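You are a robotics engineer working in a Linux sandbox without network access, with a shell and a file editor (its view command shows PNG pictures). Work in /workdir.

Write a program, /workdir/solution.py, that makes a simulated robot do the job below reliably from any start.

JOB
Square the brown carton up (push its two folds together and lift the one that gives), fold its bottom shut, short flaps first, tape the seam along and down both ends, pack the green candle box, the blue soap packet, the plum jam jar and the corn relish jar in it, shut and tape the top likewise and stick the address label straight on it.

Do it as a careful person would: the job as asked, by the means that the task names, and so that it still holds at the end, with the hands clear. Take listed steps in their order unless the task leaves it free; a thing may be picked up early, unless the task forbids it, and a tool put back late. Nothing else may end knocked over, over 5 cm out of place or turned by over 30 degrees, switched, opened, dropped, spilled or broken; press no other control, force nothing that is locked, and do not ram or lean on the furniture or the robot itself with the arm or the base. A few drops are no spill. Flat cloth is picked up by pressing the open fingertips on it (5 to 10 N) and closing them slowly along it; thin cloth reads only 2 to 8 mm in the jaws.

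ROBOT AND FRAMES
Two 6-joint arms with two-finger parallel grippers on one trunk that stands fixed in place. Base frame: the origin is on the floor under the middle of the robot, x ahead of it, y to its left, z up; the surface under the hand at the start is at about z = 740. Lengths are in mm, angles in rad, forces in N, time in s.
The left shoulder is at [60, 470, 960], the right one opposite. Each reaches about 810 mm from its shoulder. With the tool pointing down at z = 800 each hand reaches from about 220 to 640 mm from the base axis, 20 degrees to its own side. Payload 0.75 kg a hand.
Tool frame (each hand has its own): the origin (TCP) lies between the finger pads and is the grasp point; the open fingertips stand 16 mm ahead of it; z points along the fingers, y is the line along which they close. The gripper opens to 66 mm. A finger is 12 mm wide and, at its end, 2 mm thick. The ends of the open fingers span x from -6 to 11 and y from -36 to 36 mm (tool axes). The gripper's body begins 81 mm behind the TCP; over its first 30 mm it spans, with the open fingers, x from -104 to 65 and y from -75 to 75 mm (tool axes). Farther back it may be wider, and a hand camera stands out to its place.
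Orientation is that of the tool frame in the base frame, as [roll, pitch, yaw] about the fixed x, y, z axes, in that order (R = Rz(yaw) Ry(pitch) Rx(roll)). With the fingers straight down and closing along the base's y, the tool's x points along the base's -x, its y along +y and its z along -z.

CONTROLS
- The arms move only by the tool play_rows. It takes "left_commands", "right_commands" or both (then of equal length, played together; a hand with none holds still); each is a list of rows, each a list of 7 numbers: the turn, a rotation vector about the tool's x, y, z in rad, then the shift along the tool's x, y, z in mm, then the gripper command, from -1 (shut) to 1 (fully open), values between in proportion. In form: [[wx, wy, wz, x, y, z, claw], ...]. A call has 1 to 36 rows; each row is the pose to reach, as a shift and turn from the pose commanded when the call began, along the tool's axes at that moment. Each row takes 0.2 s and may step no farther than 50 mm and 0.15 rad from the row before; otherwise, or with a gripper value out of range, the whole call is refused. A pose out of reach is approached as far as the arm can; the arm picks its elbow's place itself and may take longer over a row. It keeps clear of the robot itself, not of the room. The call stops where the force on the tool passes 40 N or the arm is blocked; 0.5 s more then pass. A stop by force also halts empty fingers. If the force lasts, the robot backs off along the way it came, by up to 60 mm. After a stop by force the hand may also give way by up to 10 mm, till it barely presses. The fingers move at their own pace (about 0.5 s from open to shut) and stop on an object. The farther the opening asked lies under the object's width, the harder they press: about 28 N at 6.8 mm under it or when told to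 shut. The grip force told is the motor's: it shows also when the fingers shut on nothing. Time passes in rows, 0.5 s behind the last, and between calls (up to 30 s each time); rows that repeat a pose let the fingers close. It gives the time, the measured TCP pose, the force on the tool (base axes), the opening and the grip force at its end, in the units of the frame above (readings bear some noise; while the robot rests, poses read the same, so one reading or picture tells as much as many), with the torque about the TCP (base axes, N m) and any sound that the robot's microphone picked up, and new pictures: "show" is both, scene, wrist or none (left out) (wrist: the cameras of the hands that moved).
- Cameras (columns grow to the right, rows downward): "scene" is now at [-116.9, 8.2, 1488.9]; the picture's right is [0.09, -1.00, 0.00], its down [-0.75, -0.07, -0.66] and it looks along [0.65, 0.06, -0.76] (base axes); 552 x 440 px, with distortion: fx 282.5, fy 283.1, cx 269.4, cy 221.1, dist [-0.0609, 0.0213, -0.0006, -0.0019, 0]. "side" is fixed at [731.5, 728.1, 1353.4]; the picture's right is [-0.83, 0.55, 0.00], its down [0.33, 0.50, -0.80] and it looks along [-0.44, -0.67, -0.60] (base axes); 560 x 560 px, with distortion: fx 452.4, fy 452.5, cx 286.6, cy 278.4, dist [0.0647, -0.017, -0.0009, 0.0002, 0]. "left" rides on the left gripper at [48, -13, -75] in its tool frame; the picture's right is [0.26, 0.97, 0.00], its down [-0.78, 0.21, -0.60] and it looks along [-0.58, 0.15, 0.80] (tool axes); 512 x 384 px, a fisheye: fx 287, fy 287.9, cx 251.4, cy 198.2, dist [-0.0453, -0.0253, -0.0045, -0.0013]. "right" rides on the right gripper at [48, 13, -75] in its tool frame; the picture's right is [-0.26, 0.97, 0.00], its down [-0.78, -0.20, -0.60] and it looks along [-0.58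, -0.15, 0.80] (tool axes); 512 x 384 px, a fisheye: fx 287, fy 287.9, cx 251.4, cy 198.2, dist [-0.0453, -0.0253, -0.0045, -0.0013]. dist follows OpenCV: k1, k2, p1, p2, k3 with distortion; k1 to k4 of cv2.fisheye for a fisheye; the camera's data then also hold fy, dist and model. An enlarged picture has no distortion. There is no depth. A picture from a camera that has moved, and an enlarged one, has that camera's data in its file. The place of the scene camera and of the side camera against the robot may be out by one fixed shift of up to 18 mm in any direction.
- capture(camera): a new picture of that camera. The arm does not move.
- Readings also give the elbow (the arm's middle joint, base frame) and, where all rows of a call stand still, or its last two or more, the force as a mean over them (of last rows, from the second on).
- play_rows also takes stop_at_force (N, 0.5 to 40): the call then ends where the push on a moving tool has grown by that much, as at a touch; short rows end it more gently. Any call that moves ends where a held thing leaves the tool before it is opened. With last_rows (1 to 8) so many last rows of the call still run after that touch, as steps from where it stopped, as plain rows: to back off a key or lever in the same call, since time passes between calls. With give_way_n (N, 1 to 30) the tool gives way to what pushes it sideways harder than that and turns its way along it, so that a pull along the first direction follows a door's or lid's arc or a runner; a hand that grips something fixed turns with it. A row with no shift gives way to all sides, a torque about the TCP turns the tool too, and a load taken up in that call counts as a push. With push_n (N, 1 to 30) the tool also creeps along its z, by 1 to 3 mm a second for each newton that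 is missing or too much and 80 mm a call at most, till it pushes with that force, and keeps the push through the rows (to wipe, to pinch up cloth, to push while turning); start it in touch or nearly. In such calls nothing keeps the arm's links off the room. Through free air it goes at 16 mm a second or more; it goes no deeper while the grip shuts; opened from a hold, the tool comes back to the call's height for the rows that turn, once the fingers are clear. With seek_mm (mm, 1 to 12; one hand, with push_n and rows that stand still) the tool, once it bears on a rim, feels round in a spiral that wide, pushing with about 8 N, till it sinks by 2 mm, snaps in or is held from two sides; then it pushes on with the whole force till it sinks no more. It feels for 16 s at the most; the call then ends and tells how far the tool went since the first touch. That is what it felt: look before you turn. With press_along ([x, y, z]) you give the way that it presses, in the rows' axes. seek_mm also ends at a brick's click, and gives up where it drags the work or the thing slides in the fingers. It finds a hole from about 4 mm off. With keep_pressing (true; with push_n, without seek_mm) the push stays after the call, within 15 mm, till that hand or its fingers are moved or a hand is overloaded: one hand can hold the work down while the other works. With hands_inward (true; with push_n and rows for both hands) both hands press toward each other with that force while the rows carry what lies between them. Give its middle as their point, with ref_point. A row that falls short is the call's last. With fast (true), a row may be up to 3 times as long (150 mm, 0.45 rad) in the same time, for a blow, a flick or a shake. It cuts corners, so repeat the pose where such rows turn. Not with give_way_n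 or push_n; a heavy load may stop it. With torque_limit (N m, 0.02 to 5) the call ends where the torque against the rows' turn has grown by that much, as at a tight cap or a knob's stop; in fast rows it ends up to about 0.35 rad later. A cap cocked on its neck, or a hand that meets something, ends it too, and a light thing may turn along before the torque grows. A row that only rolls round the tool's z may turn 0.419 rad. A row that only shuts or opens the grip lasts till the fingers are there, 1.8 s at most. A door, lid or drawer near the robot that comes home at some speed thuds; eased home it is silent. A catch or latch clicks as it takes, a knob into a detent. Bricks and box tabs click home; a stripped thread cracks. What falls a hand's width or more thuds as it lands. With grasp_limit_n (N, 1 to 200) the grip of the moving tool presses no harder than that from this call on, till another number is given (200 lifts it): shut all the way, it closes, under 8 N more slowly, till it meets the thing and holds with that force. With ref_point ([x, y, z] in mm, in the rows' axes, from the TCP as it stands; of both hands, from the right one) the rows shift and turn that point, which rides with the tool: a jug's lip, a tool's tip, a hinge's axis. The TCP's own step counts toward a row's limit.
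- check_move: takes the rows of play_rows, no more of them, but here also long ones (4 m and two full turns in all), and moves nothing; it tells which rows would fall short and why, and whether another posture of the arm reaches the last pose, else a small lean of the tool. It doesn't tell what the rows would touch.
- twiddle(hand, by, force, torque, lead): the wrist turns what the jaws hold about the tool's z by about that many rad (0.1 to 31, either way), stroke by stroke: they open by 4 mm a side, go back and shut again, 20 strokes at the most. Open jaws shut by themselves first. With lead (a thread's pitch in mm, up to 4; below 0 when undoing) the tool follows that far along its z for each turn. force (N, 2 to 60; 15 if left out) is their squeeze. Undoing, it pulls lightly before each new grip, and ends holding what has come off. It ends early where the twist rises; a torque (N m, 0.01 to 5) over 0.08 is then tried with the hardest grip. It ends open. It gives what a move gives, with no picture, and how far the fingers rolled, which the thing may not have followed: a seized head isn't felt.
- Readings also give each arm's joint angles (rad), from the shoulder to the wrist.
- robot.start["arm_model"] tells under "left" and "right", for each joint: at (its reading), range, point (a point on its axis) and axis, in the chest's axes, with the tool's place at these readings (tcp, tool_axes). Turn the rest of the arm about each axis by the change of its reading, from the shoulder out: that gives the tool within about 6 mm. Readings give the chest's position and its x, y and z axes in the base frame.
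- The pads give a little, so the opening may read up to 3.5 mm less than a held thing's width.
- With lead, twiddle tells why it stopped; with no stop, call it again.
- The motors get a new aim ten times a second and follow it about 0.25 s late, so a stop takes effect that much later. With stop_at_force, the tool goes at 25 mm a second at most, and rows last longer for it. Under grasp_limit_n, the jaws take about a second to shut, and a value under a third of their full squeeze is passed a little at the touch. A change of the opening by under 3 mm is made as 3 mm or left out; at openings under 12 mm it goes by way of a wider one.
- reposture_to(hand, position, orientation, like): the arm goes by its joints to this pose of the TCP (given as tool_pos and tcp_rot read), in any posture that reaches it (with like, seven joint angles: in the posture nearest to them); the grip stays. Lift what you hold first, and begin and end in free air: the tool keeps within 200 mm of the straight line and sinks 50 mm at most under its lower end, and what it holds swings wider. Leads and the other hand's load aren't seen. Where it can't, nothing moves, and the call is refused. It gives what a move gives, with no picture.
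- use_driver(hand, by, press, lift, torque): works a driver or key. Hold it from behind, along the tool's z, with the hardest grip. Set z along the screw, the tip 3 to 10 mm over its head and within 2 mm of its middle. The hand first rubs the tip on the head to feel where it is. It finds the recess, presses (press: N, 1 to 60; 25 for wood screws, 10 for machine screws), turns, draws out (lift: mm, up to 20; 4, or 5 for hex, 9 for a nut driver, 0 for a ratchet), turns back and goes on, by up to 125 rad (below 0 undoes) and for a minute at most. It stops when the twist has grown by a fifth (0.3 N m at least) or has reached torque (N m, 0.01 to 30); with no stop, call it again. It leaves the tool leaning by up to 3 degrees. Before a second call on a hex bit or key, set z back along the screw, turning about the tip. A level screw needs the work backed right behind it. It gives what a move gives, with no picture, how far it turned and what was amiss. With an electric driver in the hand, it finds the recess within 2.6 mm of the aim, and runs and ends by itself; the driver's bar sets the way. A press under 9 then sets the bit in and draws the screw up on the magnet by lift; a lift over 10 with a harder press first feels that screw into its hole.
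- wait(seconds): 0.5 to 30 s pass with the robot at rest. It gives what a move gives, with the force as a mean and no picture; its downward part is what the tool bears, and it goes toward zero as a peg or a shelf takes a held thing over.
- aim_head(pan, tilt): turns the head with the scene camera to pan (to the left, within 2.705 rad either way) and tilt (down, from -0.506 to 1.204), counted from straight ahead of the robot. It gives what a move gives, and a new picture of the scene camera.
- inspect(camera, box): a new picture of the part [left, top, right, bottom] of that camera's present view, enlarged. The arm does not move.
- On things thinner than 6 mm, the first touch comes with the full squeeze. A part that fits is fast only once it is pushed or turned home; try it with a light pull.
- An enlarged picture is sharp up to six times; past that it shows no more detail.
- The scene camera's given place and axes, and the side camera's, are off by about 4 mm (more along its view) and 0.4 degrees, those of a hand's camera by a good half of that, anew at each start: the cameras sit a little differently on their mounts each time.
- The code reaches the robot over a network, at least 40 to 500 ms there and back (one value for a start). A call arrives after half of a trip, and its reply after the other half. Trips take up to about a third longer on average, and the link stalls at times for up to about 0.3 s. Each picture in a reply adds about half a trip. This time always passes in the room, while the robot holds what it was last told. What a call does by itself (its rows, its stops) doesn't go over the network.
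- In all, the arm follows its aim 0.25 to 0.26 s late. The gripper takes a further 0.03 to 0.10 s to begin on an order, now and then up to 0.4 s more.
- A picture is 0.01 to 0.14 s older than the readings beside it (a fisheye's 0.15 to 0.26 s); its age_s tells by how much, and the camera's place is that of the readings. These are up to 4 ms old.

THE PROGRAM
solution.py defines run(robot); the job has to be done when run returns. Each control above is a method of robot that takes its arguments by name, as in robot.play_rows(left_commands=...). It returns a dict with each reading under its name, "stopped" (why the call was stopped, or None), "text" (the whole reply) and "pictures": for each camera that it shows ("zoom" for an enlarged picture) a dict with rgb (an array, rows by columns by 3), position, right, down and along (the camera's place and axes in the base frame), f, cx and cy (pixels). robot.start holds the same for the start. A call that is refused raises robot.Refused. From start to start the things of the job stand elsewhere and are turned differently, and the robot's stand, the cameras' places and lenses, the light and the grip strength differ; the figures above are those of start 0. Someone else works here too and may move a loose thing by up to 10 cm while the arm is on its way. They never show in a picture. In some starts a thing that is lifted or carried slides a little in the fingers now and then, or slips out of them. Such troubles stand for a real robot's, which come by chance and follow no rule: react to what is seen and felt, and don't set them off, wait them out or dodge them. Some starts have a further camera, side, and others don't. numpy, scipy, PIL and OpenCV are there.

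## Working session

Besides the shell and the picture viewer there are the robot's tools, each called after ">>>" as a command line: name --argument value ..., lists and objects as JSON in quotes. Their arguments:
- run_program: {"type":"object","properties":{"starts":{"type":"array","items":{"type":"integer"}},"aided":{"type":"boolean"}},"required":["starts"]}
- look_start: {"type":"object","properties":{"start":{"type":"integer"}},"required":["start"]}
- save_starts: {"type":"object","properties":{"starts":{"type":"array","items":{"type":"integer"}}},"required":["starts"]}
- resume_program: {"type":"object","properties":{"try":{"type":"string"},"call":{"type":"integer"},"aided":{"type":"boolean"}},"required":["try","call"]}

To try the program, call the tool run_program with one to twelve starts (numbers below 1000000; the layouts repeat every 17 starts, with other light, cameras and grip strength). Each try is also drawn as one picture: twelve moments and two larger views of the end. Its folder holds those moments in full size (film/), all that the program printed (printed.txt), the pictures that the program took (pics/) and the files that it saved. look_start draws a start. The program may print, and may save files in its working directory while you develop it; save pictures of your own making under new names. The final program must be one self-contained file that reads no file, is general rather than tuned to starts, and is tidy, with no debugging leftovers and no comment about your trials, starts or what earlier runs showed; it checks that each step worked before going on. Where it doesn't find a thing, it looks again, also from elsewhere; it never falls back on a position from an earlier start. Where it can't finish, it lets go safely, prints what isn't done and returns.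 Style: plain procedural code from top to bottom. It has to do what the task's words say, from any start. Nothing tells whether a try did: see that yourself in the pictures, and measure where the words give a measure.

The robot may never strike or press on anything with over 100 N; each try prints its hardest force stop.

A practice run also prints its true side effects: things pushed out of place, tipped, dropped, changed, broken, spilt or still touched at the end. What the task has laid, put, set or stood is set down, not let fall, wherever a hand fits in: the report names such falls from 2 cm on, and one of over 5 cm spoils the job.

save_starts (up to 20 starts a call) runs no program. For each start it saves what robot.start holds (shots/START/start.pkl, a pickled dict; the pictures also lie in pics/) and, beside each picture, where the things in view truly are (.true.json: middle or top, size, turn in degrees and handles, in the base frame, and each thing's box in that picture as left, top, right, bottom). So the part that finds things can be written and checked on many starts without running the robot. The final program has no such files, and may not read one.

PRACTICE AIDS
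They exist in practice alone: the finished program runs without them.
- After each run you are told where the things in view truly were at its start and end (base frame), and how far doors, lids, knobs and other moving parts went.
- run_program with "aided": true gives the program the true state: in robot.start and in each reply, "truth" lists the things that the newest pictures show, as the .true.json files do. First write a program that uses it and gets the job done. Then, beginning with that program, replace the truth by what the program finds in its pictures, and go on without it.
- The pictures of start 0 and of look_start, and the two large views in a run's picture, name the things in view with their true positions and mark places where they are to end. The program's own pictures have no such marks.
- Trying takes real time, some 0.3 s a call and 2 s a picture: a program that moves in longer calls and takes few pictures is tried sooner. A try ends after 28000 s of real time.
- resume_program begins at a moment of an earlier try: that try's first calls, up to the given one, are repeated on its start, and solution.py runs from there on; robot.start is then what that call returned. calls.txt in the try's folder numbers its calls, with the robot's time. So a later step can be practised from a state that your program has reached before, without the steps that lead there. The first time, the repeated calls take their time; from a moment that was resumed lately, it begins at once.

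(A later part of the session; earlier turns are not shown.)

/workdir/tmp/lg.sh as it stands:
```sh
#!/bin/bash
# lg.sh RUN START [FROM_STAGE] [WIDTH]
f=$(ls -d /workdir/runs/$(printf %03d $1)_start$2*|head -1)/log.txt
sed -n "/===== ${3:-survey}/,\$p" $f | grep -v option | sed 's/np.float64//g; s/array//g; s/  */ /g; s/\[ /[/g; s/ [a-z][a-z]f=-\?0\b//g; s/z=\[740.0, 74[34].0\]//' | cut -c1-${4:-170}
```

>>> run_program --starts '[107,204,205,206,207,208,209,210,211,212,213,214]' --aided true

```text
start 107: the program ran to its end; ended at 1165 s after 630 calls; force stops 0; side effects: none; picture: runs/107_start107/film.png
truly, at the start (base frame, mm): brown carton middle [315.0, 105.0, 742.0], turned -90.0 degrees; green candle box middle [301.0, 426.0, 760.0], turned 119.0 degrees; brown carton inside top [270.0, 105.0, 828.0], turned -90.0 degrees; blue soap packet middle [302.0, 311.0, 755.0], turned -111.0 degrees; plum jam jar middle [205.0, 405.0, 773.0], turned -90.0 degrees; corn relish jar middle [205.0, 305.0, 773.0], turned -90.0 degrees; address label middle [395.0, -300.0, 815.0], turned -90.0 degrees; label feeder middle [421.0, -300.0, 777.0], turned -90.0 degrees; red tape gun middle [450.0, 406.0, 769.0], turned -82.0 degrees; brown carton left top flap middle [405.0, 140.0, 749.0], turned to 0.0 degrees (shut 90.0, open 0.0); brown carton left wall middle [315.0, 140.0, 749.0], turned to 2.0 degrees (shut 90.0, open 0.0)
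truly, at the end (base frame, mm): brown carton middle [306.0, 83.0, 792.0], turned 44.0 degrees; green candle box middle [437.0, 14.0, 767.0], turned 43.0 degrees; brown carton inside top [366.0, 20.0, 748.0], turned 44.0 degrees; blue soap packet middle [439.0, 16.0, 802.0], turned 43.0 degrees; plum jam jar middle [403.0, 87.0, 781.0], turned 134.0 degrees; corn relish jar middle [346.0, 41.0, 777.0], turned -47.0 degrees; address label middle [400.0, -7.0, 845.0], turned -45.0 degrees; red tape gun middle [448.0, 422.0, 769.0], turned -91.0 degrees; label feeder middle [421.0, -300.0, 777.0], turned -90.0 degrees
truly, parts that move: brown carton left top flap turns from 90 (shut) to 0 (open) degrees: 0 at the start, 0 to 161.3 on the way, 90 at the end; brown carton left wall turns from 90 (shut) to 0 (open) degrees: 2 at the start, 2 to 135 on the way, 88.2 at the end; brown carton front top flap turns from 90 (shut) to 0 (open) degrees: 0 at the start, -84.9 to 90.3 on the way, 90.1 at the end; brown carton left bottom flap turns from 90 (shut) to 0 (open) degrees: 0 at the start, 0 to 172 on the way, 90.3 at the end; brown carton front bottom flap turns from 90 (shut) to 0 (open) degrees: 0 at the start, -1.4 to 90.5 on the way, 90 at the end; brown carton back bottom flap turns from 90 (shut) to 0 (open) degrees: 0 at the start, -13.5 to 90.4 on the way, 90 at the end; brown carton back wall turns from 90 (shut) to 0 (open) degrees: 178 at the start, 45 to 178 on the way, 91.8 at the end; brown carton right bottom flap turns from 90 (shut) to 0 (open) degrees: -0 at the start, -0 to 172 on the way, 89.7 at the end
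done 1164.0

start 204: the program ran to its end; ended at 1172 s after 643 calls; force stops 0; side effects: none; picture: runs/107_start204/film.png
truly, at the start (base frame, mm): brown carton middle [330.0, 102.0, 742.0], turned -85.0 degrees; green candle box middle [404.0, 404.0, 760.0], turned -83.0 degrees; brown carton inside top [286.0, 98.0, 828.0], turned -85.0 degrees; blue soap packet middle [418.0, 279.0, 755.0], turned 7.0 degrees; plum jam jar middle [293.0, 464.0, 773.0], turned -162.0 degrees; corn relish jar middle [319.0, 370.0, 773.0], turned -106.0 degrees; address label middle [419.0, -360.0, 815.0], turned -74.0 degrees; brown carton back bottom flap middle [252.0, -75.0, 752.0], turned to 0.0 degrees (shut 90.0, open 0.0); brown carton front bottom flap middle [237.0, 94.0, 742.0], turned to 0.0 degrees (shut 90.0, open 0.0); brown carton back wall middle [345.0, -67.0, 752.0], turned to 178.0 degrees (shut 90.0, open 0.0); brown carton left bottom flap middle [237.0, 129.0, 749.0], turned to 0.0 degrees (shut 90.0, open 0.0); brown carton left wall middle [327.0, 137.0, 749.0], turned to 2.0 degrees (shut 90.0, open 0.0); brown carton back top flap middle [439.0, -58.0, 752.0], turned to 0.0 degrees (shut 90.0, open 0.0); brown carton front top flap middle [423.0, 111.0, 742.0], turned to 0.0 degrees (shut 90.0, open 0.0); brown carton left top flap middle [416.0, 146.0, 749.0], turned to 0.0 degrees (shut 90.0, open 0.0); red tape gun middle [596.0, 426.0, 769.0], turned -77.0 degrees
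truly, at the end (base frame, mm): brown carton middle [303.0, 96.0, 792.0], turned 42.0 degrees; green candle box middle [424.0, 14.0, 767.0], turned -137.0 degrees; brown carton inside top [361.0, 31.0, 748.0], turned 42.0 degrees; blue soap packet middle [422.0, 17.0, 802.0], turned -137.0 degrees; plum jam jar middle [397.0, 98.0, 781.0], turned 119.0 degrees; corn relish jar middle [342.0, 47.0, 777.0], turned -93.0 degrees; address label middle [395.0, 3.0, 845.0], turned -48.0 degrees; label feeder middle [444.0, -353.0, 777.0], turned -74.0 degrees
truly, parts that move: brown carton back bottom flap turns from 90 (shut) to 0 (open) degrees: 0 at the start, -14.7 to 90.3 on the way, 90 at the end; brown carton front bottom flap turns from 90 (shut) to 0 (open) degrees: 0 at the start, -1 to 90.3 on the way, 90 at the end; brown carton back wall turns from 90 (shut) to 0 (open) degrees: 178 at the start, 45 to 178 on the way, 92.3 at the end; brown carton left bottom flap turns from 90 (shut) to 0 (open) degrees: 0 at the start, 0 to 172 on the way, 89.7 at the end; brown carton left wall turns from 90 (shut) to 0 (open) degrees: 2 at the start, 2 to 135 on the way, 87.7 at the end; brown carton back top flap turns from 90 (shut) to 0 (open) degrees: 0 at the start, -78.1 to 90.3 on the way, 90.2 at the end; brown carton front top flap turns from 90 (shut) to 0 (open) degrees: 0 at the start, -83.4 to 90.3 on the way, 90.1 at the end; brown carton left top flap turns from 90 (shut) to 0 (open) degrees: 0 at the start, 0 to 157.8 on the way, 90 at the end
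pack: stopped in row 5 (left hand): the held thing left the tool; the commanded pose is now the measured one
done 1170.2

start 205: the program ran to its end; ended at 1069 s after 614 calls; force stops 0; side effects: none; picture: runs/107_start205/film.png
truly, at the start (base frame, mm): brown carton middle [415.0, 105.0, 742.0], turned -90.0 degrees; green candle box middle [333.0, 484.0, 760.0], turned -99.0 degrees; brown carton inside top [370.0, 105.0, 828.0], turned -90.0 degrees; blue soap packet middle [410.0, 298.0, 755.0], turned -4.0 degrees; plum jam jar middle [335.0, 375.0, 773.0], turned 77.0 degrees; corn relish jar middle [324.0, 295.0, 773.0], turned -175.0 degrees; address label middle [495.0, -300.0, 815.0], turned -90.0 degrees; brown carton back bottom flap middle [321.0, -65.0, 752.0], turned to 0.0 degrees (shut 90.0, open 0.0); brown carton back wall middle [415.0, -65.0, 752.0], turned to 178.0 degrees (shut 90.0, open 0.0); brown carton right bottom flap middle [325.0, -100.0, 745.0], turned to -0.0 degrees (shut 90.0, open 0.0); brown carton front bottom flap middle [321.0, 105.0, 742.0], turned to 0.0 degrees (shut 90.0, open 0.0); brown carton left bottom flap middle [325.0, 140.0, 749.0], turned to 0.0 degrees (shut 90.0, open 0.0); brown carton left wall middle [415.0, 140.0, 749.0], turned to 2.0 degrees (shut 90.0, open 0.0); brown carton back top flap middle [509.0, -65.0, 752.0], turned to 0.0 degrees (shut 90.0, open 0.0); brown carton right top flap middle [505.0, -100.0, 745.0], turned to -0.0 degrees (shut 90.0, open 0.0); brown carton front top flap middle [509.0, 105.0, 742.0], turned to 0.0 degrees (shut 90.0, open 0.0)
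truly, at the end (base frame, mm): brown carton middle [310.0, 84.0, 792.0], turned 42.0 degrees; green candle box middle [430.0, -1.0, 767.0], turned 44.0 degrees; brown carton inside top [367.0, 19.0, 748.0], turned 42.0 degrees; blue soap packet middle [434.0, -3.0, 802.0], turned 40.0 degrees; plum jam jar middle [405.0, 79.0, 781.0], turned 29.0 degrees; corn relish jar middle [351.0, 36.0, 777.0], turned -160.0 degrees; address label middle [402.0, -11.0, 845.0], turned -48.0 degrees; red tape gun middle [552.0, 402.0, 769.0], turned -82.0 degrees
truly, parts that move: brown carton back bottom flap turns from 90 (shut) to 0 (open) degrees: 0 at the start, -14 to 90.4 on the way, 90 at the end; brown carton back wall turns from 90 (shut) to 0 (open) degrees: 178 at the start, 45 to 178 on the way, 92.3 at the end; brown carton right bottom flap turns from 90 (shut) to 0 (open) degrees: -0 at the start, -0 to 172 on the way, 89.7 at the end; brown carton front bottom flap turns from 90 (shut) to 0 (open) degrees: 0 at the start, -0.5 to 90.4 on the way, 90 at the end; brown carton left bottom flap turns from 90 (shut) to 0 (open) degrees: 0 at the start, 0 to 166 on the way, 89.7 at the end; brown carton left wall turns from 90 (shut) to 0 (open) degrees: 2 at the start, 2 to 135 on the way, 87.7 at the end; brown carton back top flap turns from 90 (shut) to 0 (open) degrees: 0 at the start, -81.6 to 90.3 on the way, 90.2 at the end; brown carton right top flap turns from 90 (shut) to 0 (open) degrees: -0 at the start, -0.1 to 103.6 on the way, 89.9 at the end
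done 1067.9

start 206: the program ran to its end; ended at 1225 s after 624 calls; force stops 0; side effects: none; picture: runs/107_start206/film.png
truly, at the start (base frame, mm): brown carton middle [426.0, 11.0, 742.0], turned -86.0 degrees; green candle box middle [463.0, 357.0, 760.0], turned -48.0 degrees; brown carton inside top [382.0, 7.0, 828.0], turned -86.0 degrees; blue soap packet middle [468.0, 209.0, 755.0], turned 14.0 degrees; plum jam jar middle [332.0, 316.0, 773.0], turned -75.0 degrees; corn relish jar middle [377.0, 233.0, 773.0], turned -95.0 degrees; address label middle [472.0, -403.0, 815.0], turned -129.0 degrees; brown carton back bottom flap middle [345.0, -166.0, 752.0], turned to 0.0 degrees (shut 90.0, open 0.0); brown carton back wall middle [439.0, -159.0, 752.0], turned to 178.0 degrees (shut 90.0, open 0.0); brown carton front bottom flap middle [332.0, 4.0, 742.0], turned to 0.0 degrees (shut 90.0, open 0.0); brown carton left bottom flap middle [334.0, 39.0, 749.0], turned to 0.0 degrees (shut 90.0, open 0.0); brown carton left wall middle [423.0, 46.0, 749.0], turned to 2.0 degrees (shut 90.0, open 0.0); red tape gun middle [609.0, 350.0, 769.0], turned -82.0 degrees; brown carton left top flap middle [513.0, 52.0, 749.0], turned to 0.0 degrees (shut 90.0, open 0.0); brown carton back top flap middle [532.0, -152.0, 752.0], turned to 0.0 degrees (shut 90.0, open 0.0); brown carton front top flap middle [520.0, 17.0, 742.0], turned to 0.0 degrees (shut 90.0, open 0.0)
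truly, at the end (base frame, mm): brown carton middle [333.0, 74.0, 792.0], turned 44.0 degrees; green candle box middle [457.0, 0.0, 767.0], turned -135.0 degrees; brown carton inside top [393.0, 12.0, 748.0], turned 44.0 degrees; blue soap packet middle [465.0, -3.0, 802.0], turned -133.0 degrees; plum jam jar middle [429.0, 72.0, 781.0], turned 90.0 degrees; corn relish jar middle [377.0, 26.0, 777.0], turned 159.0 degrees; address label middle [426.0, -15.0, 845.0], turned -46.0 degrees; label feeder middle [493.0, -419.0, 777.0], turned -129.0 degrees
truly, parts that move: brown carton back bottom flap turns from 90 (shut) to 0 (open) degrees: 0 at the start, -13 to 90.6 on the way, 90 at the end; brown carton back wall turns from 90 (shut) to 0 (open) degrees: 178 at the start, 45 to 178 on the way, 90.1 at the end; brown carton front bottom flap turns from 90 (shut) to 0 (open) degrees: 0 at the start, -0.4 to 90.6 on the way, 90 at the end; brown carton left bottom flap turns from 90 (shut) to 0 (open) degrees: 0 at the start, 0 to 172 on the way, 91.9 at the end; brown carton left wall turns from 90 (shut) to 0 (open) degrees: 2 at the start, 2 to 135 on the way, 89.9 at the end; brown carton left top flap turns from 90 (shut) to 0 (open) degrees: 0 at the start, 0 to 163.5 on the way, 89.9 at the end; brown carton back top flap turns from 90 (shut) to 0 (open) degrees: 0 at the start, -80.2 to 90.3 on the way, 90.2 at the end; brown carton front top flap turns from 90 (shut) to 0 (open) degrees: 0 at the start, -84.9 to 90.3 on the way, 90.1 at the end
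done 1223.5

start 207: the program ran to its end; ended at 1130 s after 603 calls; force stops 0; side effects: none; picture: runs/107_start207/film.png
truly, at the start (base frame, mm): brown carton middle [415.0, 5.0, 742.0], turned -90.0 degrees; green candle box middle [415.0, 325.0, 760.0], turned 98.0 degrees; brown carton inside top [370.0, 5.0, 828.0], turned -90.0 degrees; blue soap packet middle [410.0, 198.0, 755.0], turned -4.0 degrees; plum jam jar middle [311.0, 368.0, 773.0], turned 159.0 degrees; corn relish jar middle [305.0, 205.0, 773.0], turned -90.0 degrees; address label middle [495.0, -400.0, 815.0], turned -90.0 degrees; brown carton front bottom flap middle [321.0, 5.0, 742.0], turned to 0.0 degrees (shut 90.0, open 0.0); brown carton left bottom flap middle [325.0, 40.0, 749.0], turned to 0.0 degrees (shut 90.0, open 0.0); brown carton back bottom flap middle [321.0, -165.0, 752.0], turned to 0.0 degrees (shut 90.0, open 0.0); brown carton left wall middle [415.0, 40.0, 749.0], turned to 2.0 degrees (shut 90.0, open 0.0); brown carton back wall middle [415.0, -165.0, 752.0], turned to 178.0 degrees (shut 90.0, open 0.0); brown carton front top flap middle [509.0, 5.0, 742.0], turned to 0.0 degrees (shut 90.0, open 0.0); brown carton left top flap middle [505.0, 40.0, 749.0], turned to 0.0 degrees (shut 90.0, open 0.0); brown carton back top flap middle [509.0, -165.0, 752.0], turned to 0.0 degrees (shut 90.0, open 0.0); red tape gun middle [550.0, 306.0, 769.0], turned -82.0 degrees
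truly, at the end (base frame, mm): brown carton middle [312.0, 75.0, 792.0], turned 45.0 degrees; green candle box middle [438.0, -7.0, 767.0], turned -135.0 degrees; brown carton inside top [373.0, 13.0, 748.0], turned 45.0 degrees; blue soap packet middle [439.0, -9.0, 802.0], turned -137.0 degrees; plum jam jar middle [409.0, 73.0, 781.0], turned 114.0 degrees; corn relish jar middle [358.0, 25.0, 777.0], turned -105.0 degrees; address label middle [409.0, -16.0, 845.0], turned -43.0 degrees; label feeder middle [521.0, -400.0, 777.0], turned -90.0 degrees
truly, parts that move: brown carton front bottom flap turns from 90 (shut) to 0 (open) degrees: 0 at the start, -0.6 to 90.5 on the way, 90 at the end; brown carton left bottom flap turns from 90 (shut) to 0 (open) degrees: 0 at the start, 0 to 165 on the way, 89.7 at the end; brown carton back bottom flap turns from 90 (shut) to 0 (open) degrees: 0 at the start, -12.7 to 90.4 on the way, 90 at the end; brown carton left wall turns from 90 (shut) to 0 (open) degrees: 2 at the start, 2 to 135 on the way, 89.4 at the end; brown carton back wall turns from 90 (shut) to 0 (open) degrees: 178 at the start, 45 to 178 on the way, 90.6 at the end; brown carton front top flap turns from 90 (shut) to 0 (open) degrees: 0 at the start, -85.4 to 90.3 on the way, 90.1 at the end; brown carton left top flap turns from 90 (shut) to 0 (open) degrees: 0 at the start, 0 to 161.2 on the way, 89.9 at the end; brown carton back top flap turns from 90 (shut) to 0 (open) degrees: 0 at the start, -77.6 to 90.3 on the way, 90.2 at the end
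done 1128.5

start 208: the program ran to its end; ended at 1028 s after 597 calls; force stops 0; side effects: none; picture: runs/107_start208/film.png
truly, at the start (base frame, mm): brown carton middle [339.0, 39.0, 742.0], turned -77.0 degrees; green candle box middle [309.0, 364.0, 760.0], turned -99.0 degrees; brown carton inside top [296.0, 29.0, 828.0], turned -77.0 degrees; blue soap packet middle [314.0, 245.0, 755.0], turned 4.0 degrees; plum jam jar middle [228.0, 348.0, 773.0], turned 45.0 degrees; corn relish jar middle [223.0, 235.0, 773.0], turned -61.0 degrees; address label middle [408.0, -361.0, 815.0], turned -88.0 degrees; brown carton back wall middle [378.0, -127.0, 752.0], turned to 178.0 degrees (shut 90.0, open 0.0); brown carton left wall middle [331.0, 73.0, 749.0], turned to 2.0 degrees (shut 90.0, open 0.0); brown carton front top flap middle [431.0, 60.0, 742.0], turned to 0.0 degrees (shut 90.0, open 0.0); brown carton front bottom flap middle [248.0, 17.0, 742.0], turned to 0.0 degrees (shut 90.0, open 0.0); brown carton left top flap middle [419.0, 93.0, 749.0], turned to 0.0 degrees (shut 90.0, open 0.0); brown carton back top flap middle [469.0, -105.0, 752.0], turned to 0.0 degrees (shut 90.0, open 0.0); brown carton left bottom flap middle [244.0, 53.0, 749.0], turned to 0.0 degrees (shut 90.0, open 0.0); brown carton back bottom flap middle [286.0, -148.0, 752.0], turned to 0.0 degrees (shut 90.0, open 0.0); red tape gun middle [451.0, 422.0, 769.0], turned -97.0 degrees
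truly, at the end (base frame, mm): brown carton middle [323.0, 75.0, 792.0], turned 44.0 degrees; green candle box middle [446.0, 0.0, 767.0], turned 46.0 degrees; brown carton inside top [384.0, 12.0, 748.0], turned 44.0 degrees; blue soap packet middle [451.0, -5.0, 802.0], turned 44.0 degrees; plum jam jar middle [419.0, 77.0, 781.0], turned -90.0 degrees; corn relish jar middle [365.0, 22.0, 777.0], turned -13.0 degrees; address label middle [420.0, -19.0, 845.0], turned -45.0 degrees; red tape gun middle [445.0, 419.0, 769.0], turned -98.0 degrees; label feeder middle [434.0, -360.0, 777.0], turned -88.0 degrees
truly, parts that move: brown carton back wall turns from 90 (shut) to 0 (open) degrees: 178 at the start, 45 to 178 on the way, 89.9 at the end; brown carton left wall turns from 90 (shut) to 0 (open) degrees: 2 at the start, 2 to 135 on the way, 90.1 at the end; brown carton front top flap turns from 90 (shut) to 0 (open) degrees: 0 at the start, -81.6 to 90.3 on the way, 90.1 at the end; brown carton front bottom flap turns from 90 (shut) to 0 (open) degrees: 0 at the start, -0.9 to 90.5 on the way, 90 at the end; brown carton left top flap turns from 90 (shut) to 0 (open) degrees: 0 at the start, 0 to 162 on the way, 90 at the end; brown carton back top flap turns from 90 (shut) to 0 (open) degrees: 0 at the start, -79.5 to 90.3 on the way, 90.2 at the end; brown carton left bottom flap turns from 90 (shut) to 0 (open) degrees: 0 at the start, 0 to 171.2 on the way, 89.7 at the end; brown carton back bottom flap turns from 90 (shut) to 0 (open) degrees: 0 at the start, -12.4 to 90.5 on the way, 90 at the end
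done 1027.6

start 209: the program ran to its end; ended at 1098 s after 629 calls; force stops 0; side effects: none; picture: runs/107_start209/film.png
truly, at the start (base frame, mm): brown carton middle [315.0, 105.0, 742.0], turned -90.0 degrees; green candle box middle [301.0, 426.0, 760.0], turned 119.0 degrees; brown carton inside top [270.0, 105.0, 828.0], turned -90.0 degrees; blue soap packet middle [302.0, 311.0, 755.0], turned -111.0 degrees; plum jam jar middle [205.0, 405.0, 773.0], turned -90.0 degrees; corn relish jar middle [205.0, 305.0, 773.0], turned -90.0 degrees; address label middle [395.0, -300.0, 815.0], turned -90.0 degrees; label feeder middle [421.0, -300.0, 777.0], turned -90.0 degrees; red tape gun middle [450.0, 406.0, 769.0], turned -82.0 degrees; brown carton left wall middle [315.0, 140.0, 749.0], turned to 2.0 degrees (shut 90.0, open 0.0); brown carton left top flap middle [405.0, 140.0, 749.0], turned to 0.0 degrees (shut 90.0, open 0.0); brown carton left bottom flap middle [225.0, 140.0, 749.0], turned to 0.0 degrees (shut 90.0, open 0.0)
truly, at the end (base frame, mm): brown carton middle [312.0, 89.0, 792.0], turned 45.0 degrees; green candle box middle [443.0, 23.0, 767.0], turned 44.0 degrees; brown carton inside top [374.0, 28.0, 748.0], turned 45.0 degrees; blue soap packet middle [453.0, 21.0, 802.0], turned -136.0 degrees; plum jam jar middle [415.0, 95.0, 781.0], turned 136.0 degrees; corn relish jar middle [366.0, 45.0, 777.0], turned -45.0 degrees; address label middle [404.0, 0.0, 845.0], turned -45.0 degrees; red tape gun middle [450.0, 405.0, 769.0], turned -82.0 degrees; label feeder middle [421.0, -300.0, 777.0], turned -90.0 degrees
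truly, parts that move: brown carton left wall turns from 90 (shut) to 0 (open) degrees: 2 at the start, 2 to 135 on the way, 87.9 at the end; brown carton left top flap turns from 90 (shut) to 0 (open) degrees: 0 at the start, 0 to 160.7 on the way, 89.9 at the end; brown carton left bottom flap turns from 90 (shut) to 0 (open) degrees: 0 at the start, 0 to 172 on the way, 89.7 at the end; brown carton front top flap turns from 90 (shut) to 0 (open) degrees: 0 at the start, -86.6 to 90.3 on the way, 90.1 at the end; brown carton front bottom flap turns from 90 (shut) to 0 (open) degrees: 0 at the start, -1.7 to 90.4 on the way, 90 at the end; brown carton back wall turns from 90 (shut) to 0 (open) degrees: 178 at the start, 45 to 178 on the way, 92.1 at the end; brown carton right wall turns from 90 (shut) to 0 (open) degrees: 2 at the start, 2 to 135 on the way, 87.9 at the end; brown carton back bottom flap turns from 90 (shut) to 0 (open) degrees: 0 at the start, -13.6 to 90.3 on the way, 90 at the end
done 1098.0

start 210: the program ran to its end; ended at 1120 s after 553 calls; force stops 1, the hardest at 40 N; side effects: none; picture: runs/107_start210/film.png
truly, at the start (base frame, mm): brown carton middle [306.0, -20.0, 742.0], turned -93.0 degrees; green candle box middle [287.0, 407.0, 760.0], turned 162.0 degrees; brown carton inside top [262.0, -18.0, 828.0], turned -93.0 degrees; blue soap packet middle [327.0, 176.0, 755.0], turned 84.0 degrees; plum jam jar middle [253.0, 296.0, 773.0], turned 9.0 degrees; corn relish jar middle [242.0, 206.0, 773.0], turned -81.0 degrees; address label middle [434.0, -411.0, 815.0], turned -126.0 degrees; brown carton back wall middle [298.0, -189.0, 752.0], turned to 178.0 degrees (shut 90.0, open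 0.0); brown carton back top flap middle [392.0, -194.0, 752.0], turned to 0.0 degrees (shut 90.0, open 0.0); brown carton front top flap middle [400.0, -24.0, 742.0], turned to 0.0 degrees (shut 90.0, open 0.0); brown carton left wall middle [308.0, 15.0, 749.0], turned to 2.0 degrees (shut 90.0, open 0.0); brown carton left top flap middle [398.0, 11.0, 749.0], turned to 0.0 degrees (shut 90.0, open 0.0); brown carton right wall middle [296.0, -225.0, 745.0], turned to 2.0 degrees (shut 90.0, open 0.0); brown carton right top flap middle [386.0, -229.0, 745.0], turned to -0.0 degrees (shut 90.0, open 0.0); brown carton back bottom flap middle [204.0, -185.0, 752.0], turned to 0.0 degrees (shut 90.0, open 0.0); brown carton front bottom flap middle [213.0, -15.0, 742.0], turned to 0.0 degrees (shut 90.0, open 0.0)
truly, at the end (base frame, mm): brown carton middle [297.0, 65.0, 792.0], turned 61.0 degrees; green candle box middle [440.0, 37.0, 767.0], turned 60.0 degrees; brown carton inside top [373.0, 23.0, 748.0], turned 61.0 degrees; blue soap packet middle [442.0, 32.0, 802.0], turned -119.0 degrees; plum jam jar middle [389.0, 95.0, 781.0], turned -81.0 degrees; corn relish jar middle [355.0, 36.0, 777.0], turned -50.0 degrees; address label middle [434.0, -411.0, 815.0], turned -126.0 degrees; label feeder middle [455.0, -426.0, 777.0], turned -126.0 degrees
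truly, parts that move: brown carton back wall turns from 90 (shut) to 0 (open) degrees: 178 at the start, 45 to 178 on the way, 91 at the end; brown carton back top flap turns from 90 (shut) to 0 (open) degrees: 0 at the start, -77.4 to 1.6 on the way, -38.5 at the end; brown carton front top flap turns from 90 (shut) to 0 (open) degrees: 0 at the start, -85.3 to 1.2 on the way, -42.6 at the end; brown carton left wall turns from 90 (shut) to 0 (open) degrees: 2 at the start, 2 to 135 on the way, 89 at the end; brown carton left top flap turns from 90 (shut) to 0 (open) degrees: 0 at the start, 0 to 163.9 on the way, 97.5 at the end; brown carton right wall turns from 90 (shut) to 0 (open) degrees: 2 at the start, 2 to 135 on the way, 89 at the end; brown carton right top flap turns from 90 (shut) to 0 (open) degrees: -0 at the start, -0.3 to 103.8 on the way, 62.1 at the end; brown carton back bottom flap turns from 90 (shut) to 0 (open) degrees: 0 at the start, -14 to 90.6 on the way, 90 at the end
pack: stopped in row 1 (left hand): the force on the tool passed its limit at 40 N (the readings are from after the stop); the commanded pose is now the measured one
seal: the right hand cannot reach [580. -27. 894.]
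seal: the right hand cannot reach [582. -30. 894.]
seal: the right hand cannot reach [580. -23. 894.]
seal: the right hand cannot reach [580. -22. 894.]
TROUBLE in seal2 given up []

start 211: the program ran to its end; ended at 1273 s after 754 calls; force stops 0; side effects: none; picture: runs/107_start211/film.png
truly, at the start (base frame, mm): brown carton middle [403.0, 64.0, 742.0], turned -90.0 degrees; green candle box middle [413.0, 453.0, 760.0], turned -109.0 degrees; brown carton inside top [358.0, 64.0, 828.0], turned -90.0 degrees; blue soap packet middle [441.0, 319.0, 755.0], turned -40.0 degrees; plum jam jar middle [288.0, 420.0, 773.0], turned -90.0 degrees; corn relish jar middle [305.0, 323.0, 773.0], turned -60.0 degrees; address label middle [471.0, -297.0, 815.0], turned -98.0 degrees; brown carton back bottom flap middle [307.0, -105.0, 752.0], turned to 0.0 degrees (shut 90.0, open 0.0); brown carton back wall middle [401.0, -106.0, 752.0], turned to 178.0 degrees (shut 90.0, open 0.0); brown carton front bottom flap middle [309.0, 65.0, 742.0], turned to 0.0 degrees (shut 90.0, open 0.0); brown carton left bottom flap middle [313.0, 100.0, 749.0], turned to 0.0 degrees (shut 90.0, open 0.0); brown carton left wall middle [403.0, 99.0, 749.0], turned to 2.0 degrees (shut 90.0, open 0.0); brown carton back top flap middle [495.0, -107.0, 752.0], turned to 0.0 degrees (shut 90.0, open 0.0); brown carton front top flap middle [496.0, 63.0, 742.0], turned to 0.0 degrees (shut 90.0, open 0.0); brown carton left top flap middle [493.0, 98.0, 749.0], turned to 0.0 degrees (shut 90.0, open 0.0); red tape gun middle [586.0, 428.0, 769.0], turned -95.0 degrees
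truly, at the end (base frame, mm): brown carton middle [318.0, 82.0, 792.0], turned 44.0 degrees; green candle box middle [438.0, 7.0, 767.0], turned 45.0 degrees; brown carton inside top [379.0, 20.0, 748.0], turned 44.0 degrees; blue soap packet middle [442.0, 0.0, 802.0], turned -138.0 degrees; plum jam jar middle [414.0, 85.0, 781.0], turned -167.0 degrees; corn relish jar middle [363.0, 36.0, 777.0], turned -16.0 degrees; address label middle [408.0, -10.0, 845.0], turned -46.0 degrees; label feeder middle [497.0, -300.0, 777.0], turned -98.0 degrees; red tape gun middle [584.0, 429.0, 769.0], turned -93.0 degrees
truly, parts that move: brown carton back bottom flap turns from 90 (shut) to 0 (open) degrees: 0 at the start, -18.4 to 90.4 on the way, 90 at the end; brown carton back wall turns from 90 (shut) to 0 (open) degrees: 178 at the start, 45 to 178 on the way, 90.7 at the end; brown carton front bottom flap turns from 90 (shut) to 0 (open) degrees: 0 at the start, -1.5 to 90.5 on the way, 90 at the end; brown carton left bottom flap turns from 90 (shut) to 0 (open) degrees: 0 at the start, -0.6 to 172 on the way, 89.7 at the end; brown carton left wall turns from 90 (shut) to 0 (open) degrees: 2 at the start, 2 to 135 on the way, 89.3 at the end; brown carton back top flap turns from 90 (shut) to 0 (open) degrees: 0 at the start, -79.1 to 90.3 on the way, 89.9 at the end; brown carton front top flap turns from 90 (shut) to 0 (open) degrees: 0 at the start, -86.9 to 90.3 on the way, 90 at the end; brown carton left top flap turns from 90 (shut) to 0 (open) degrees: 0 at the start, 0 to 161.4 on the way, 89.8 at the end
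open_carton: the carton did not open
seal: the roller felt nothing
done 1272.0

start 212: the program ran to its end; ended at 1286 s after 649 calls; force stops 0; side effects: none; picture: runs/107_start212/film.png
truly, at the start (base frame, mm): brown carton middle [447.0, -31.0, 742.0], turned -68.0 degrees; green candle box middle [499.0, 329.0, 760.0], turned -92.0 degrees; brown carton inside top [405.0, -47.0, 828.0], turned -68.0 degrees; blue soap packet middle [513.0, 203.0, 755.0], turned 61.0 degrees; plum jam jar middle [382.0, 314.0, 773.0], turned -113.0 degrees; corn relish jar middle [398.0, 206.0, 773.0], turned -77.0 degrees; address label middle [656.0, -368.0, 815.0], turned -80.0 degrees; brown carton front bottom flap middle [359.0, -65.0, 742.0], turned to 0.0 degrees (shut 90.0, open 0.0); brown carton left bottom flap middle [350.0, -31.0, 749.0], turned to 0.0 degrees (shut 90.0, open 0.0); brown carton back bottom flap middle [422.0, -223.0, 752.0], turned to 0.0 degrees (shut 90.0, open 0.0); brown carton left wall middle [434.0, 2.0, 749.0], turned to 2.0 degrees (shut 90.0, open 0.0); brown carton back wall middle [509.0, -188.0, 752.0], turned to 178.0 degrees (shut 90.0, open 0.0); brown carton left top flap middle [517.0, 35.0, 749.0], turned to 0.0 degrees (shut 90.0, open 0.0); brown carton front top flap middle [534.0, 4.0, 742.0], turned to 0.0 degrees (shut 90.0, open 0.0); brown carton back top flap middle [596.0, -154.0, 752.0], turned to 0.0 degrees (shut 90.0, open 0.0)
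truly, at the end (base frame, mm): brown carton middle [339.0, 66.0, 792.0], turned 46.0 degrees; green candle box middle [467.0, -4.0, 767.0], turned 46.0 degrees; brown carton inside top [401.0, 6.0, 748.0], turned 46.0 degrees; blue soap packet middle [464.0, -12.0, 801.0], turned -134.0 degrees; plum jam jar middle [436.0, 67.0, 781.0], turned -127.0 degrees; corn relish jar middle [384.0, 22.0, 777.0], turned -57.0 degrees; address label middle [432.0, -23.0, 845.0], turned -44.0 degrees
truly, parts that move: brown carton front bottom flap turns from 90 (shut) to 0 (open) degrees: 0 at the start, -3.3 to 90.4 on the way, 90 at the end; brown carton left bottom flap turns from 90 (shut) to 0 (open) degrees: 0 at the start, 0 to 170.3 on the way, 89.7 at the end; brown carton back bottom flap turns from 90 (shut) to 0 (open) degrees: 0 at the start, -12.3 to 90.3 on the way, 90 at the end; brown carton left wall turns from 90 (shut) to 0 (open) degrees: 2 at the start, 2 to 135 on the way, 88.1 at the end; brown carton back wall turns from 90 (shut) to 0 (open) degrees: 178 at the start, 45 to 178 on the way, 91.9 at the end; brown carton left top flap turns from 90 (shut) to 0 (open) degrees: 0 at the start, 0 to 163.5 on the way, 89.9 at the end; brown carton front top flap turns from 90 (shut) to 0 (open) degrees: 0 at the start, -85.4 to 90.3 on the way, 90.1 at the end; brown carton back top flap turns from 90 (shut) to 0 (open) degrees: 0 at the start, -80.3 to 90.3 on the way, 90.2 at the end
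seal: stopped in row 7 (left hand): the held thing left the tool; the commanded pose is now the measured one
done 1284.4

start 213: the program ran to its end; ended at 409 s after 248 calls; force stops 0; side effects: none; picture: runs/107_start213/film.png
truly, at the start (base frame, mm): green candle box middle [473.0, 333.0, 760.0], turned -102.0 degrees; brown carton inside top [424.0, -68.0, 828.0], turned -109.0 degrees; blue soap packet middle [472.0, 110.0, 755.0], turned -12.0 degrees; plum jam jar middle [369.0, 322.0, 773.0], turned -14.0 degrees; corn relish jar middle [360.0, 135.0, 773.0], turned 38.0 degrees; address label middle [574.0, -412.0, 815.0], turned -79.0 degrees; brown carton back bottom flap middle [322.0, -213.0, 752.0], turned to 0.0 degrees (shut 90.0, open 0.0); brown carton right bottom flap middle [315.0, -247.0, 745.0], turned to -0.0 degrees (shut 90.0, open 0.0); brown carton back wall middle [411.0, -243.0, 752.0], turned to 178.0 degrees (shut 90.0, open 0.0); brown carton front bottom flap middle [377.0, -52.0, 742.0], turned to 0.0 degrees (shut 90.0, open 0.0); brown carton right wall middle [400.0, -276.0, 745.0], turned to 2.0 degrees (shut 90.0, open 0.0); brown carton left bottom flap middle [392.0, -20.0, 749.0], turned to 0.0 degrees (shut 90.0, open 0.0); brown carton left wall middle [477.0, -49.0, 749.0], turned to 2.0 degrees (shut 90.0, open 0.0); brown carton back top flap middle [500.0, -273.0, 752.0], turned to 0.0 degrees (shut 90.0, open 0.0); brown carton right top flap middle [485.0, -305.0, 745.0], turned to -0.0 degrees (shut 90.0, open 0.0); red tape gun middle [631.0, 281.0, 769.0], turned -76.0 degrees
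truly, at the end (base frame, mm): brown carton middle [426.0, -233.0, 742.0], turned -104.0 degrees; green candle box middle [473.0, 333.0, 760.0], turned -102.0 degrees; brown carton inside top [382.0, -222.0, 828.0], turned -104.0 degrees; blue soap packet middle [395.0, 422.0, 755.0], turned -12.0 degrees; plum jam jar middle [369.0, 322.0, 773.0], turned -14.0 degrees; corn relish jar middle [509.0, 224.0, 773.0], turned 38.0 degrees; address label middle [574.0, -412.0, 815.0], turned -79.0 degrees; brown carton right wall middle [398.0, -349.0, 829.0], turned to 91.4 degrees (shut 90.0, open 0.0); brown carton right bottom flap middle [310.0, -328.0, 829.0], turned to -0.0 degrees (shut 90.0, open 0.0); brown carton right top flap middle [485.0, -370.0, 829.0], turned to -0.4 degrees (shut 90.0, open 0.0); brown carton back wall middle [427.0, -228.0, 915.0], turned to 88.6 degrees (shut 90.0, open 0.0); brown carton back bottom flap middle [335.0, -206.0, 915.0], turned to 0.0 degrees (shut 90.0, open 0.0); brown carton back top flap middle [518.0, -250.0, 915.0], turned to 0.2 degrees (shut 90.0, open 0.0); label feeder middle [599.0, -407.0, 777.0], turned -79.0 degrees
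truly, parts that move: brown carton back bottom flap turns from 90 (shut) to 0 (open) degrees: 0 at the start, 0 to 0 on the way, 0 at the end; brown carton right bottom flap turns from 90 (shut) to 0 (open) degrees: -0 at the start, -0 to -0 on the way, -0 at the end; brown carton back wall turns from 90 (shut) to 0 (open) degrees: 178 at the start, 45 to 178 on the way, 88.6 at the end; brown carton front bottom flap turns from 90 (shut) to 0 (open) degrees: 0 at the start, 0 to 0.3 on the way, 0.3 at the end; brown carton right wall turns from 90 (shut) to 0 (open) degrees: 2 at the start, 2 to 135 on the way, 91.4 at the end; brown carton left bottom flap turns from 90 (shut) to 0 (open) degrees: 0 at the start, 0 to 1.3 on the way, 1.2 at the end; brown carton left wall turns from 90 (shut) to 0 (open) degrees: 2 at the start, 2 to 135 on the way, 91.4 at the end; brown carton back top flap turns from 90 (shut) to 0 (open) degrees: 0 at the start, 0 to 3.2 on the way, 0.2 at the end
open_carton: the carton has sunk back
open_carton: the left hand cannot reach [ 448. -130.  951.]
open_carton: the left hand cannot reach [ 440. -171.  970.]
open_carton: the left hand cannot reach [ 440. -170.  972.]
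TROUBLE in open_carton given up []

start 214: the program ran to its end; ended at 1277 s after 628 calls; force stops 0; side effects: none; picture: runs/107_start214/film.png
truly, at the start (base frame, mm): brown carton middle [458.0, -57.0, 742.0], turned -93.0 degrees; green candle box middle [422.0, 253.0, 760.0], turned -20.0 degrees; brown carton inside top [413.0, -55.0, 828.0], turned -93.0 degrees; blue soap packet middle [459.0, 398.0, 755.0], turned 127.0 degrees; plum jam jar middle [347.0, 357.0, 773.0], turned 126.0 degrees; corn relish jar middle [340.0, 148.0, 773.0], turned -83.0 degrees; address label middle [463.0, -422.0, 815.0], turned -121.0 degrees; brown carton left bottom flap middle [369.0, -18.0, 749.0], turned to 0.0 degrees (shut 90.0, open 0.0); brown carton front bottom flap middle [364.0, -53.0, 742.0], turned to 0.0 degrees (shut 90.0, open 0.0); brown carton back bottom flap middle [356.0, -222.0, 752.0], turned to 0.0 degrees (shut 90.0, open 0.0); brown carton left wall middle [459.0, -22.0, 749.0], turned to 2.0 degrees (shut 90.0, open 0.0); brown carton right bottom flap middle [359.0, -258.0, 745.0], turned to -0.0 degrees (shut 90.0, open 0.0); brown carton back wall middle [450.0, -226.0, 752.0], turned to 178.0 degrees (shut 90.0, open 0.0); brown carton right wall middle [449.0, -262.0, 745.0], turned to 2.0 degrees (shut 90.0, open 0.0); brown carton left top flap middle [549.0, -25.0, 749.0], turned to 0.0 degrees (shut 90.0, open 0.0); red tape gun middle [620.0, 272.0, 769.0], turned -94.0 degrees
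truly, at the end (base frame, mm): brown carton middle [349.0, 72.0, 792.0], turned 44.0 degrees; green candle box middle [467.0, -1.0, 767.0], turned 44.0 degrees; brown carton inside top [409.0, 9.0, 748.0], turned 44.0 degrees; blue soap packet middle [474.0, -10.0, 802.0], turned 46.0 degrees; plum jam jar middle [441.0, 69.0, 781.0], turned 109.0 degrees; corn relish jar middle [394.0, 21.0, 777.0], turned -160.0 degrees; address label middle [439.0, -17.0, 845.0], turned -43.0 degrees; label feeder middle [485.0, -435.0, 777.0], turned -121.0 degrees
truly, parts that move: brown carton left bottom flap turns from 90 (shut) to 0 (open) degrees: 0 at the start, 0 to 172 on the way, 89.7 at the end; brown carton front bottom flap turns from 90 (shut) to 0 (open) degrees: 0 at the start, -0.7 to 90.4 on the way, 90 at the end; brown carton back bottom flap turns from 90 (shut) to 0 (open) degrees: 0 at the start, -13 to 90.3 on the way, 90 at the end; brown carton left wall turns from 90 (shut) to 0 (open) degrees: 2 at the start, 2 to 135 on the way, 88.9 at the end; brown carton right bottom flap turns from 90 (shut) to 0 (open) degrees: -0 at the start, -0 to 172 on the way, 89.7 at the end; brown carton back wall turns from 90 (shut) to 0 (open) degrees: 178 at the start, 45 to 178 on the way, 91.1 at the end; brown carton right wall turns from 90 (shut) to 0 (open) degrees: 2 at the start, 2 to 135 on the way, 88.9 at the end; brown carton left top flap turns from 90 (shut) to 0 (open) degrees: 0 at the start, 0 to 163.1 on the way, 89.9 at the end
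done 1274.7
```

```bash
cd /workdir; bash tmp/lg.sh 107 210 "pack,'corn" 200 | head -60
```

```text
[452 896.0] ===== pack,'corn relish jar'
[455 903.1] saw relish [356. 326. 0.] m 0.53 err [-5. -2. 0.]
[461 910.7] gripped l: e=[-2.9 0.5 -2.4] F=[0. -1. 2.] gap=51/28N r: e=[0.4 -2.7 -5.7] F=[4. -2. 3.] gap=0/21N
[464 917.1] look [364. 12.] yaw 61 wall 91 m 0.88 err [-9. -1. -0. 0.] btf=-39 ftf=-37
[471 927.6] placed l: e=[-0.9 0.5 1.1] F=[1. -2. 0.] gap=51/28N r: e=[0.4 -2.7 -5.8] F=[3. -1. 3.] gap=0/21N
[472 927.6] true [373. 13.] yaw 61 wall 91 ftf=-38
[476 934.0] in green candle box [49. -59. -76.] 0 0
[476 934.0] in blue soap packet [44. -63. -41.] -1 0
[476 934.0] in plum jam jar [77. 14. -62.] 38 0
[476 934.0] in corn relish jar [9. 15. -66.] 69 0
[476 934.0] ===== seal2
[476 934.0] ===== shut_top()
[479 942.2] look [364. 12.] yaw 61 wall 91 m 0.88 err [-9. -1. -0. 0.] btf=-39 ftf=-38
[484 953.1] short flaps l: e=[3. -1.3 5.1] F=[3. -1. 6.] gap=0/22N r: e=[-2.5 5.1 7.4] F=[3. 3. 4.] gap=66/0N
[485 953.1] true [373. 13.] yaw 61 wall 91 ftf=-38 ltf=102 rtf=103
[487 960.7] TROUBLE the right hand cannot reach [580. -27. 894.] seal:2303 g:2451 shut_top:2129 approach:527 choose:2392 choose:456
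[494 975.7] marks [5917.]
[495 975.7] look [367. 14.] yaw 60 wall 91 m 0.88 err [-8. 1. -0. 3.] 
[496 975.7] saw tape [488. 298. -83.] m 0.70
[496 975.7] ===== shut_top()
[499 989.5] look [367. 14.] yaw 60 wall 91 m 0.88 err [-10. -2. -0. 0.] btf=-39 ftf=-40 ltf=90 rtf=61
[502 998.0] short flaps l: e=[1. -0.5 1.9] F=[1. -2. 5.] gap=0/22N r: e=[0.8 1.1 2.8] F=[2. 0. 3.] gap=66/0N
[503 998.0] true [377. 16.] yaw 60 wall 91 ftf=-41 ltf=109 rtf=102
[505 1005.6] TROUBLE the right hand cannot reach [582. -30. 894.] seal:2303 g:2451 shut_top:2129 approach:527 choose:2392 choose:456
[512 1023.4] marks [5961.]
[513 1023.4] look [364. 16.] yaw 61 wall 91 m 0.85 err [-7. 1. -0. 2.] 
[514 1023.4] saw tape [488. 298. -83.] m 0.70
[514 1023.4] ===== shut_top()
[517 1035.7] look [364. 16.] yaw 61 wall 91 m 0.91 err [-9. -2. -0. 0.] btf=-38 ftf=-41 ltf=94 rtf=62
[522 1046.3] short flaps l: e=[0.7 -0.8 2.9] F=[1. -2. 6.] gap=0/22N r: e=[1.3 1.4 3.3] F=[0. 1. 3.] gap=66/0N
[523 1046.3] true [373. 18.] yaw 61 wall 91 ftf=-41 ltf=107 rtf=104
[525 1053.8] TROUBLE the right hand cannot reach [580. -23. 894.] seal:2303 g:2451 shut_top:2129 approach:527 choose:2392 choose:456
[532 1069.8] marks [5879.]
[533 1069.8] look [364. 19.] yaw 60 wall 91 m 0.87 err [-8. 1. -1. 2.] 
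[534 1069.8] saw tape [488. 298. -83.] m 0.70
[534 1069.8] ===== shut_top()
[537 1083.3] look [364. 19.] yaw 61 wall 91 m 0.89 err [-9. -2. -0. 0.] btf=-38 ftf=-41 ltf=96 rtf=62
[542 1093.8] short flaps l: e=[0.5 1.7 1.2] F=[1. -3. 7.] gap=0/22N r: e=[-0.9 2.4 5.1] F=[0. 1. 3.] gap=66/0N
[543 1093.8] true [374. 20.] yaw 61 wall 91 ftf=-42 ltf=105 rtf=104
[545 1101.3] TROUBLE the right hand cannot reach [580. -22. 894.] seal:2303 g:2451 shut_top:2129 approach:527 choose:2392 choose:456
[551 1119.0] TROUBLE given up
[551 1119.0] END
[552 1119.0] true [372. 22.] yaw 61 wall 89 
[553 1119.0] true [372. 22.] yaw 61 wall 89 
```

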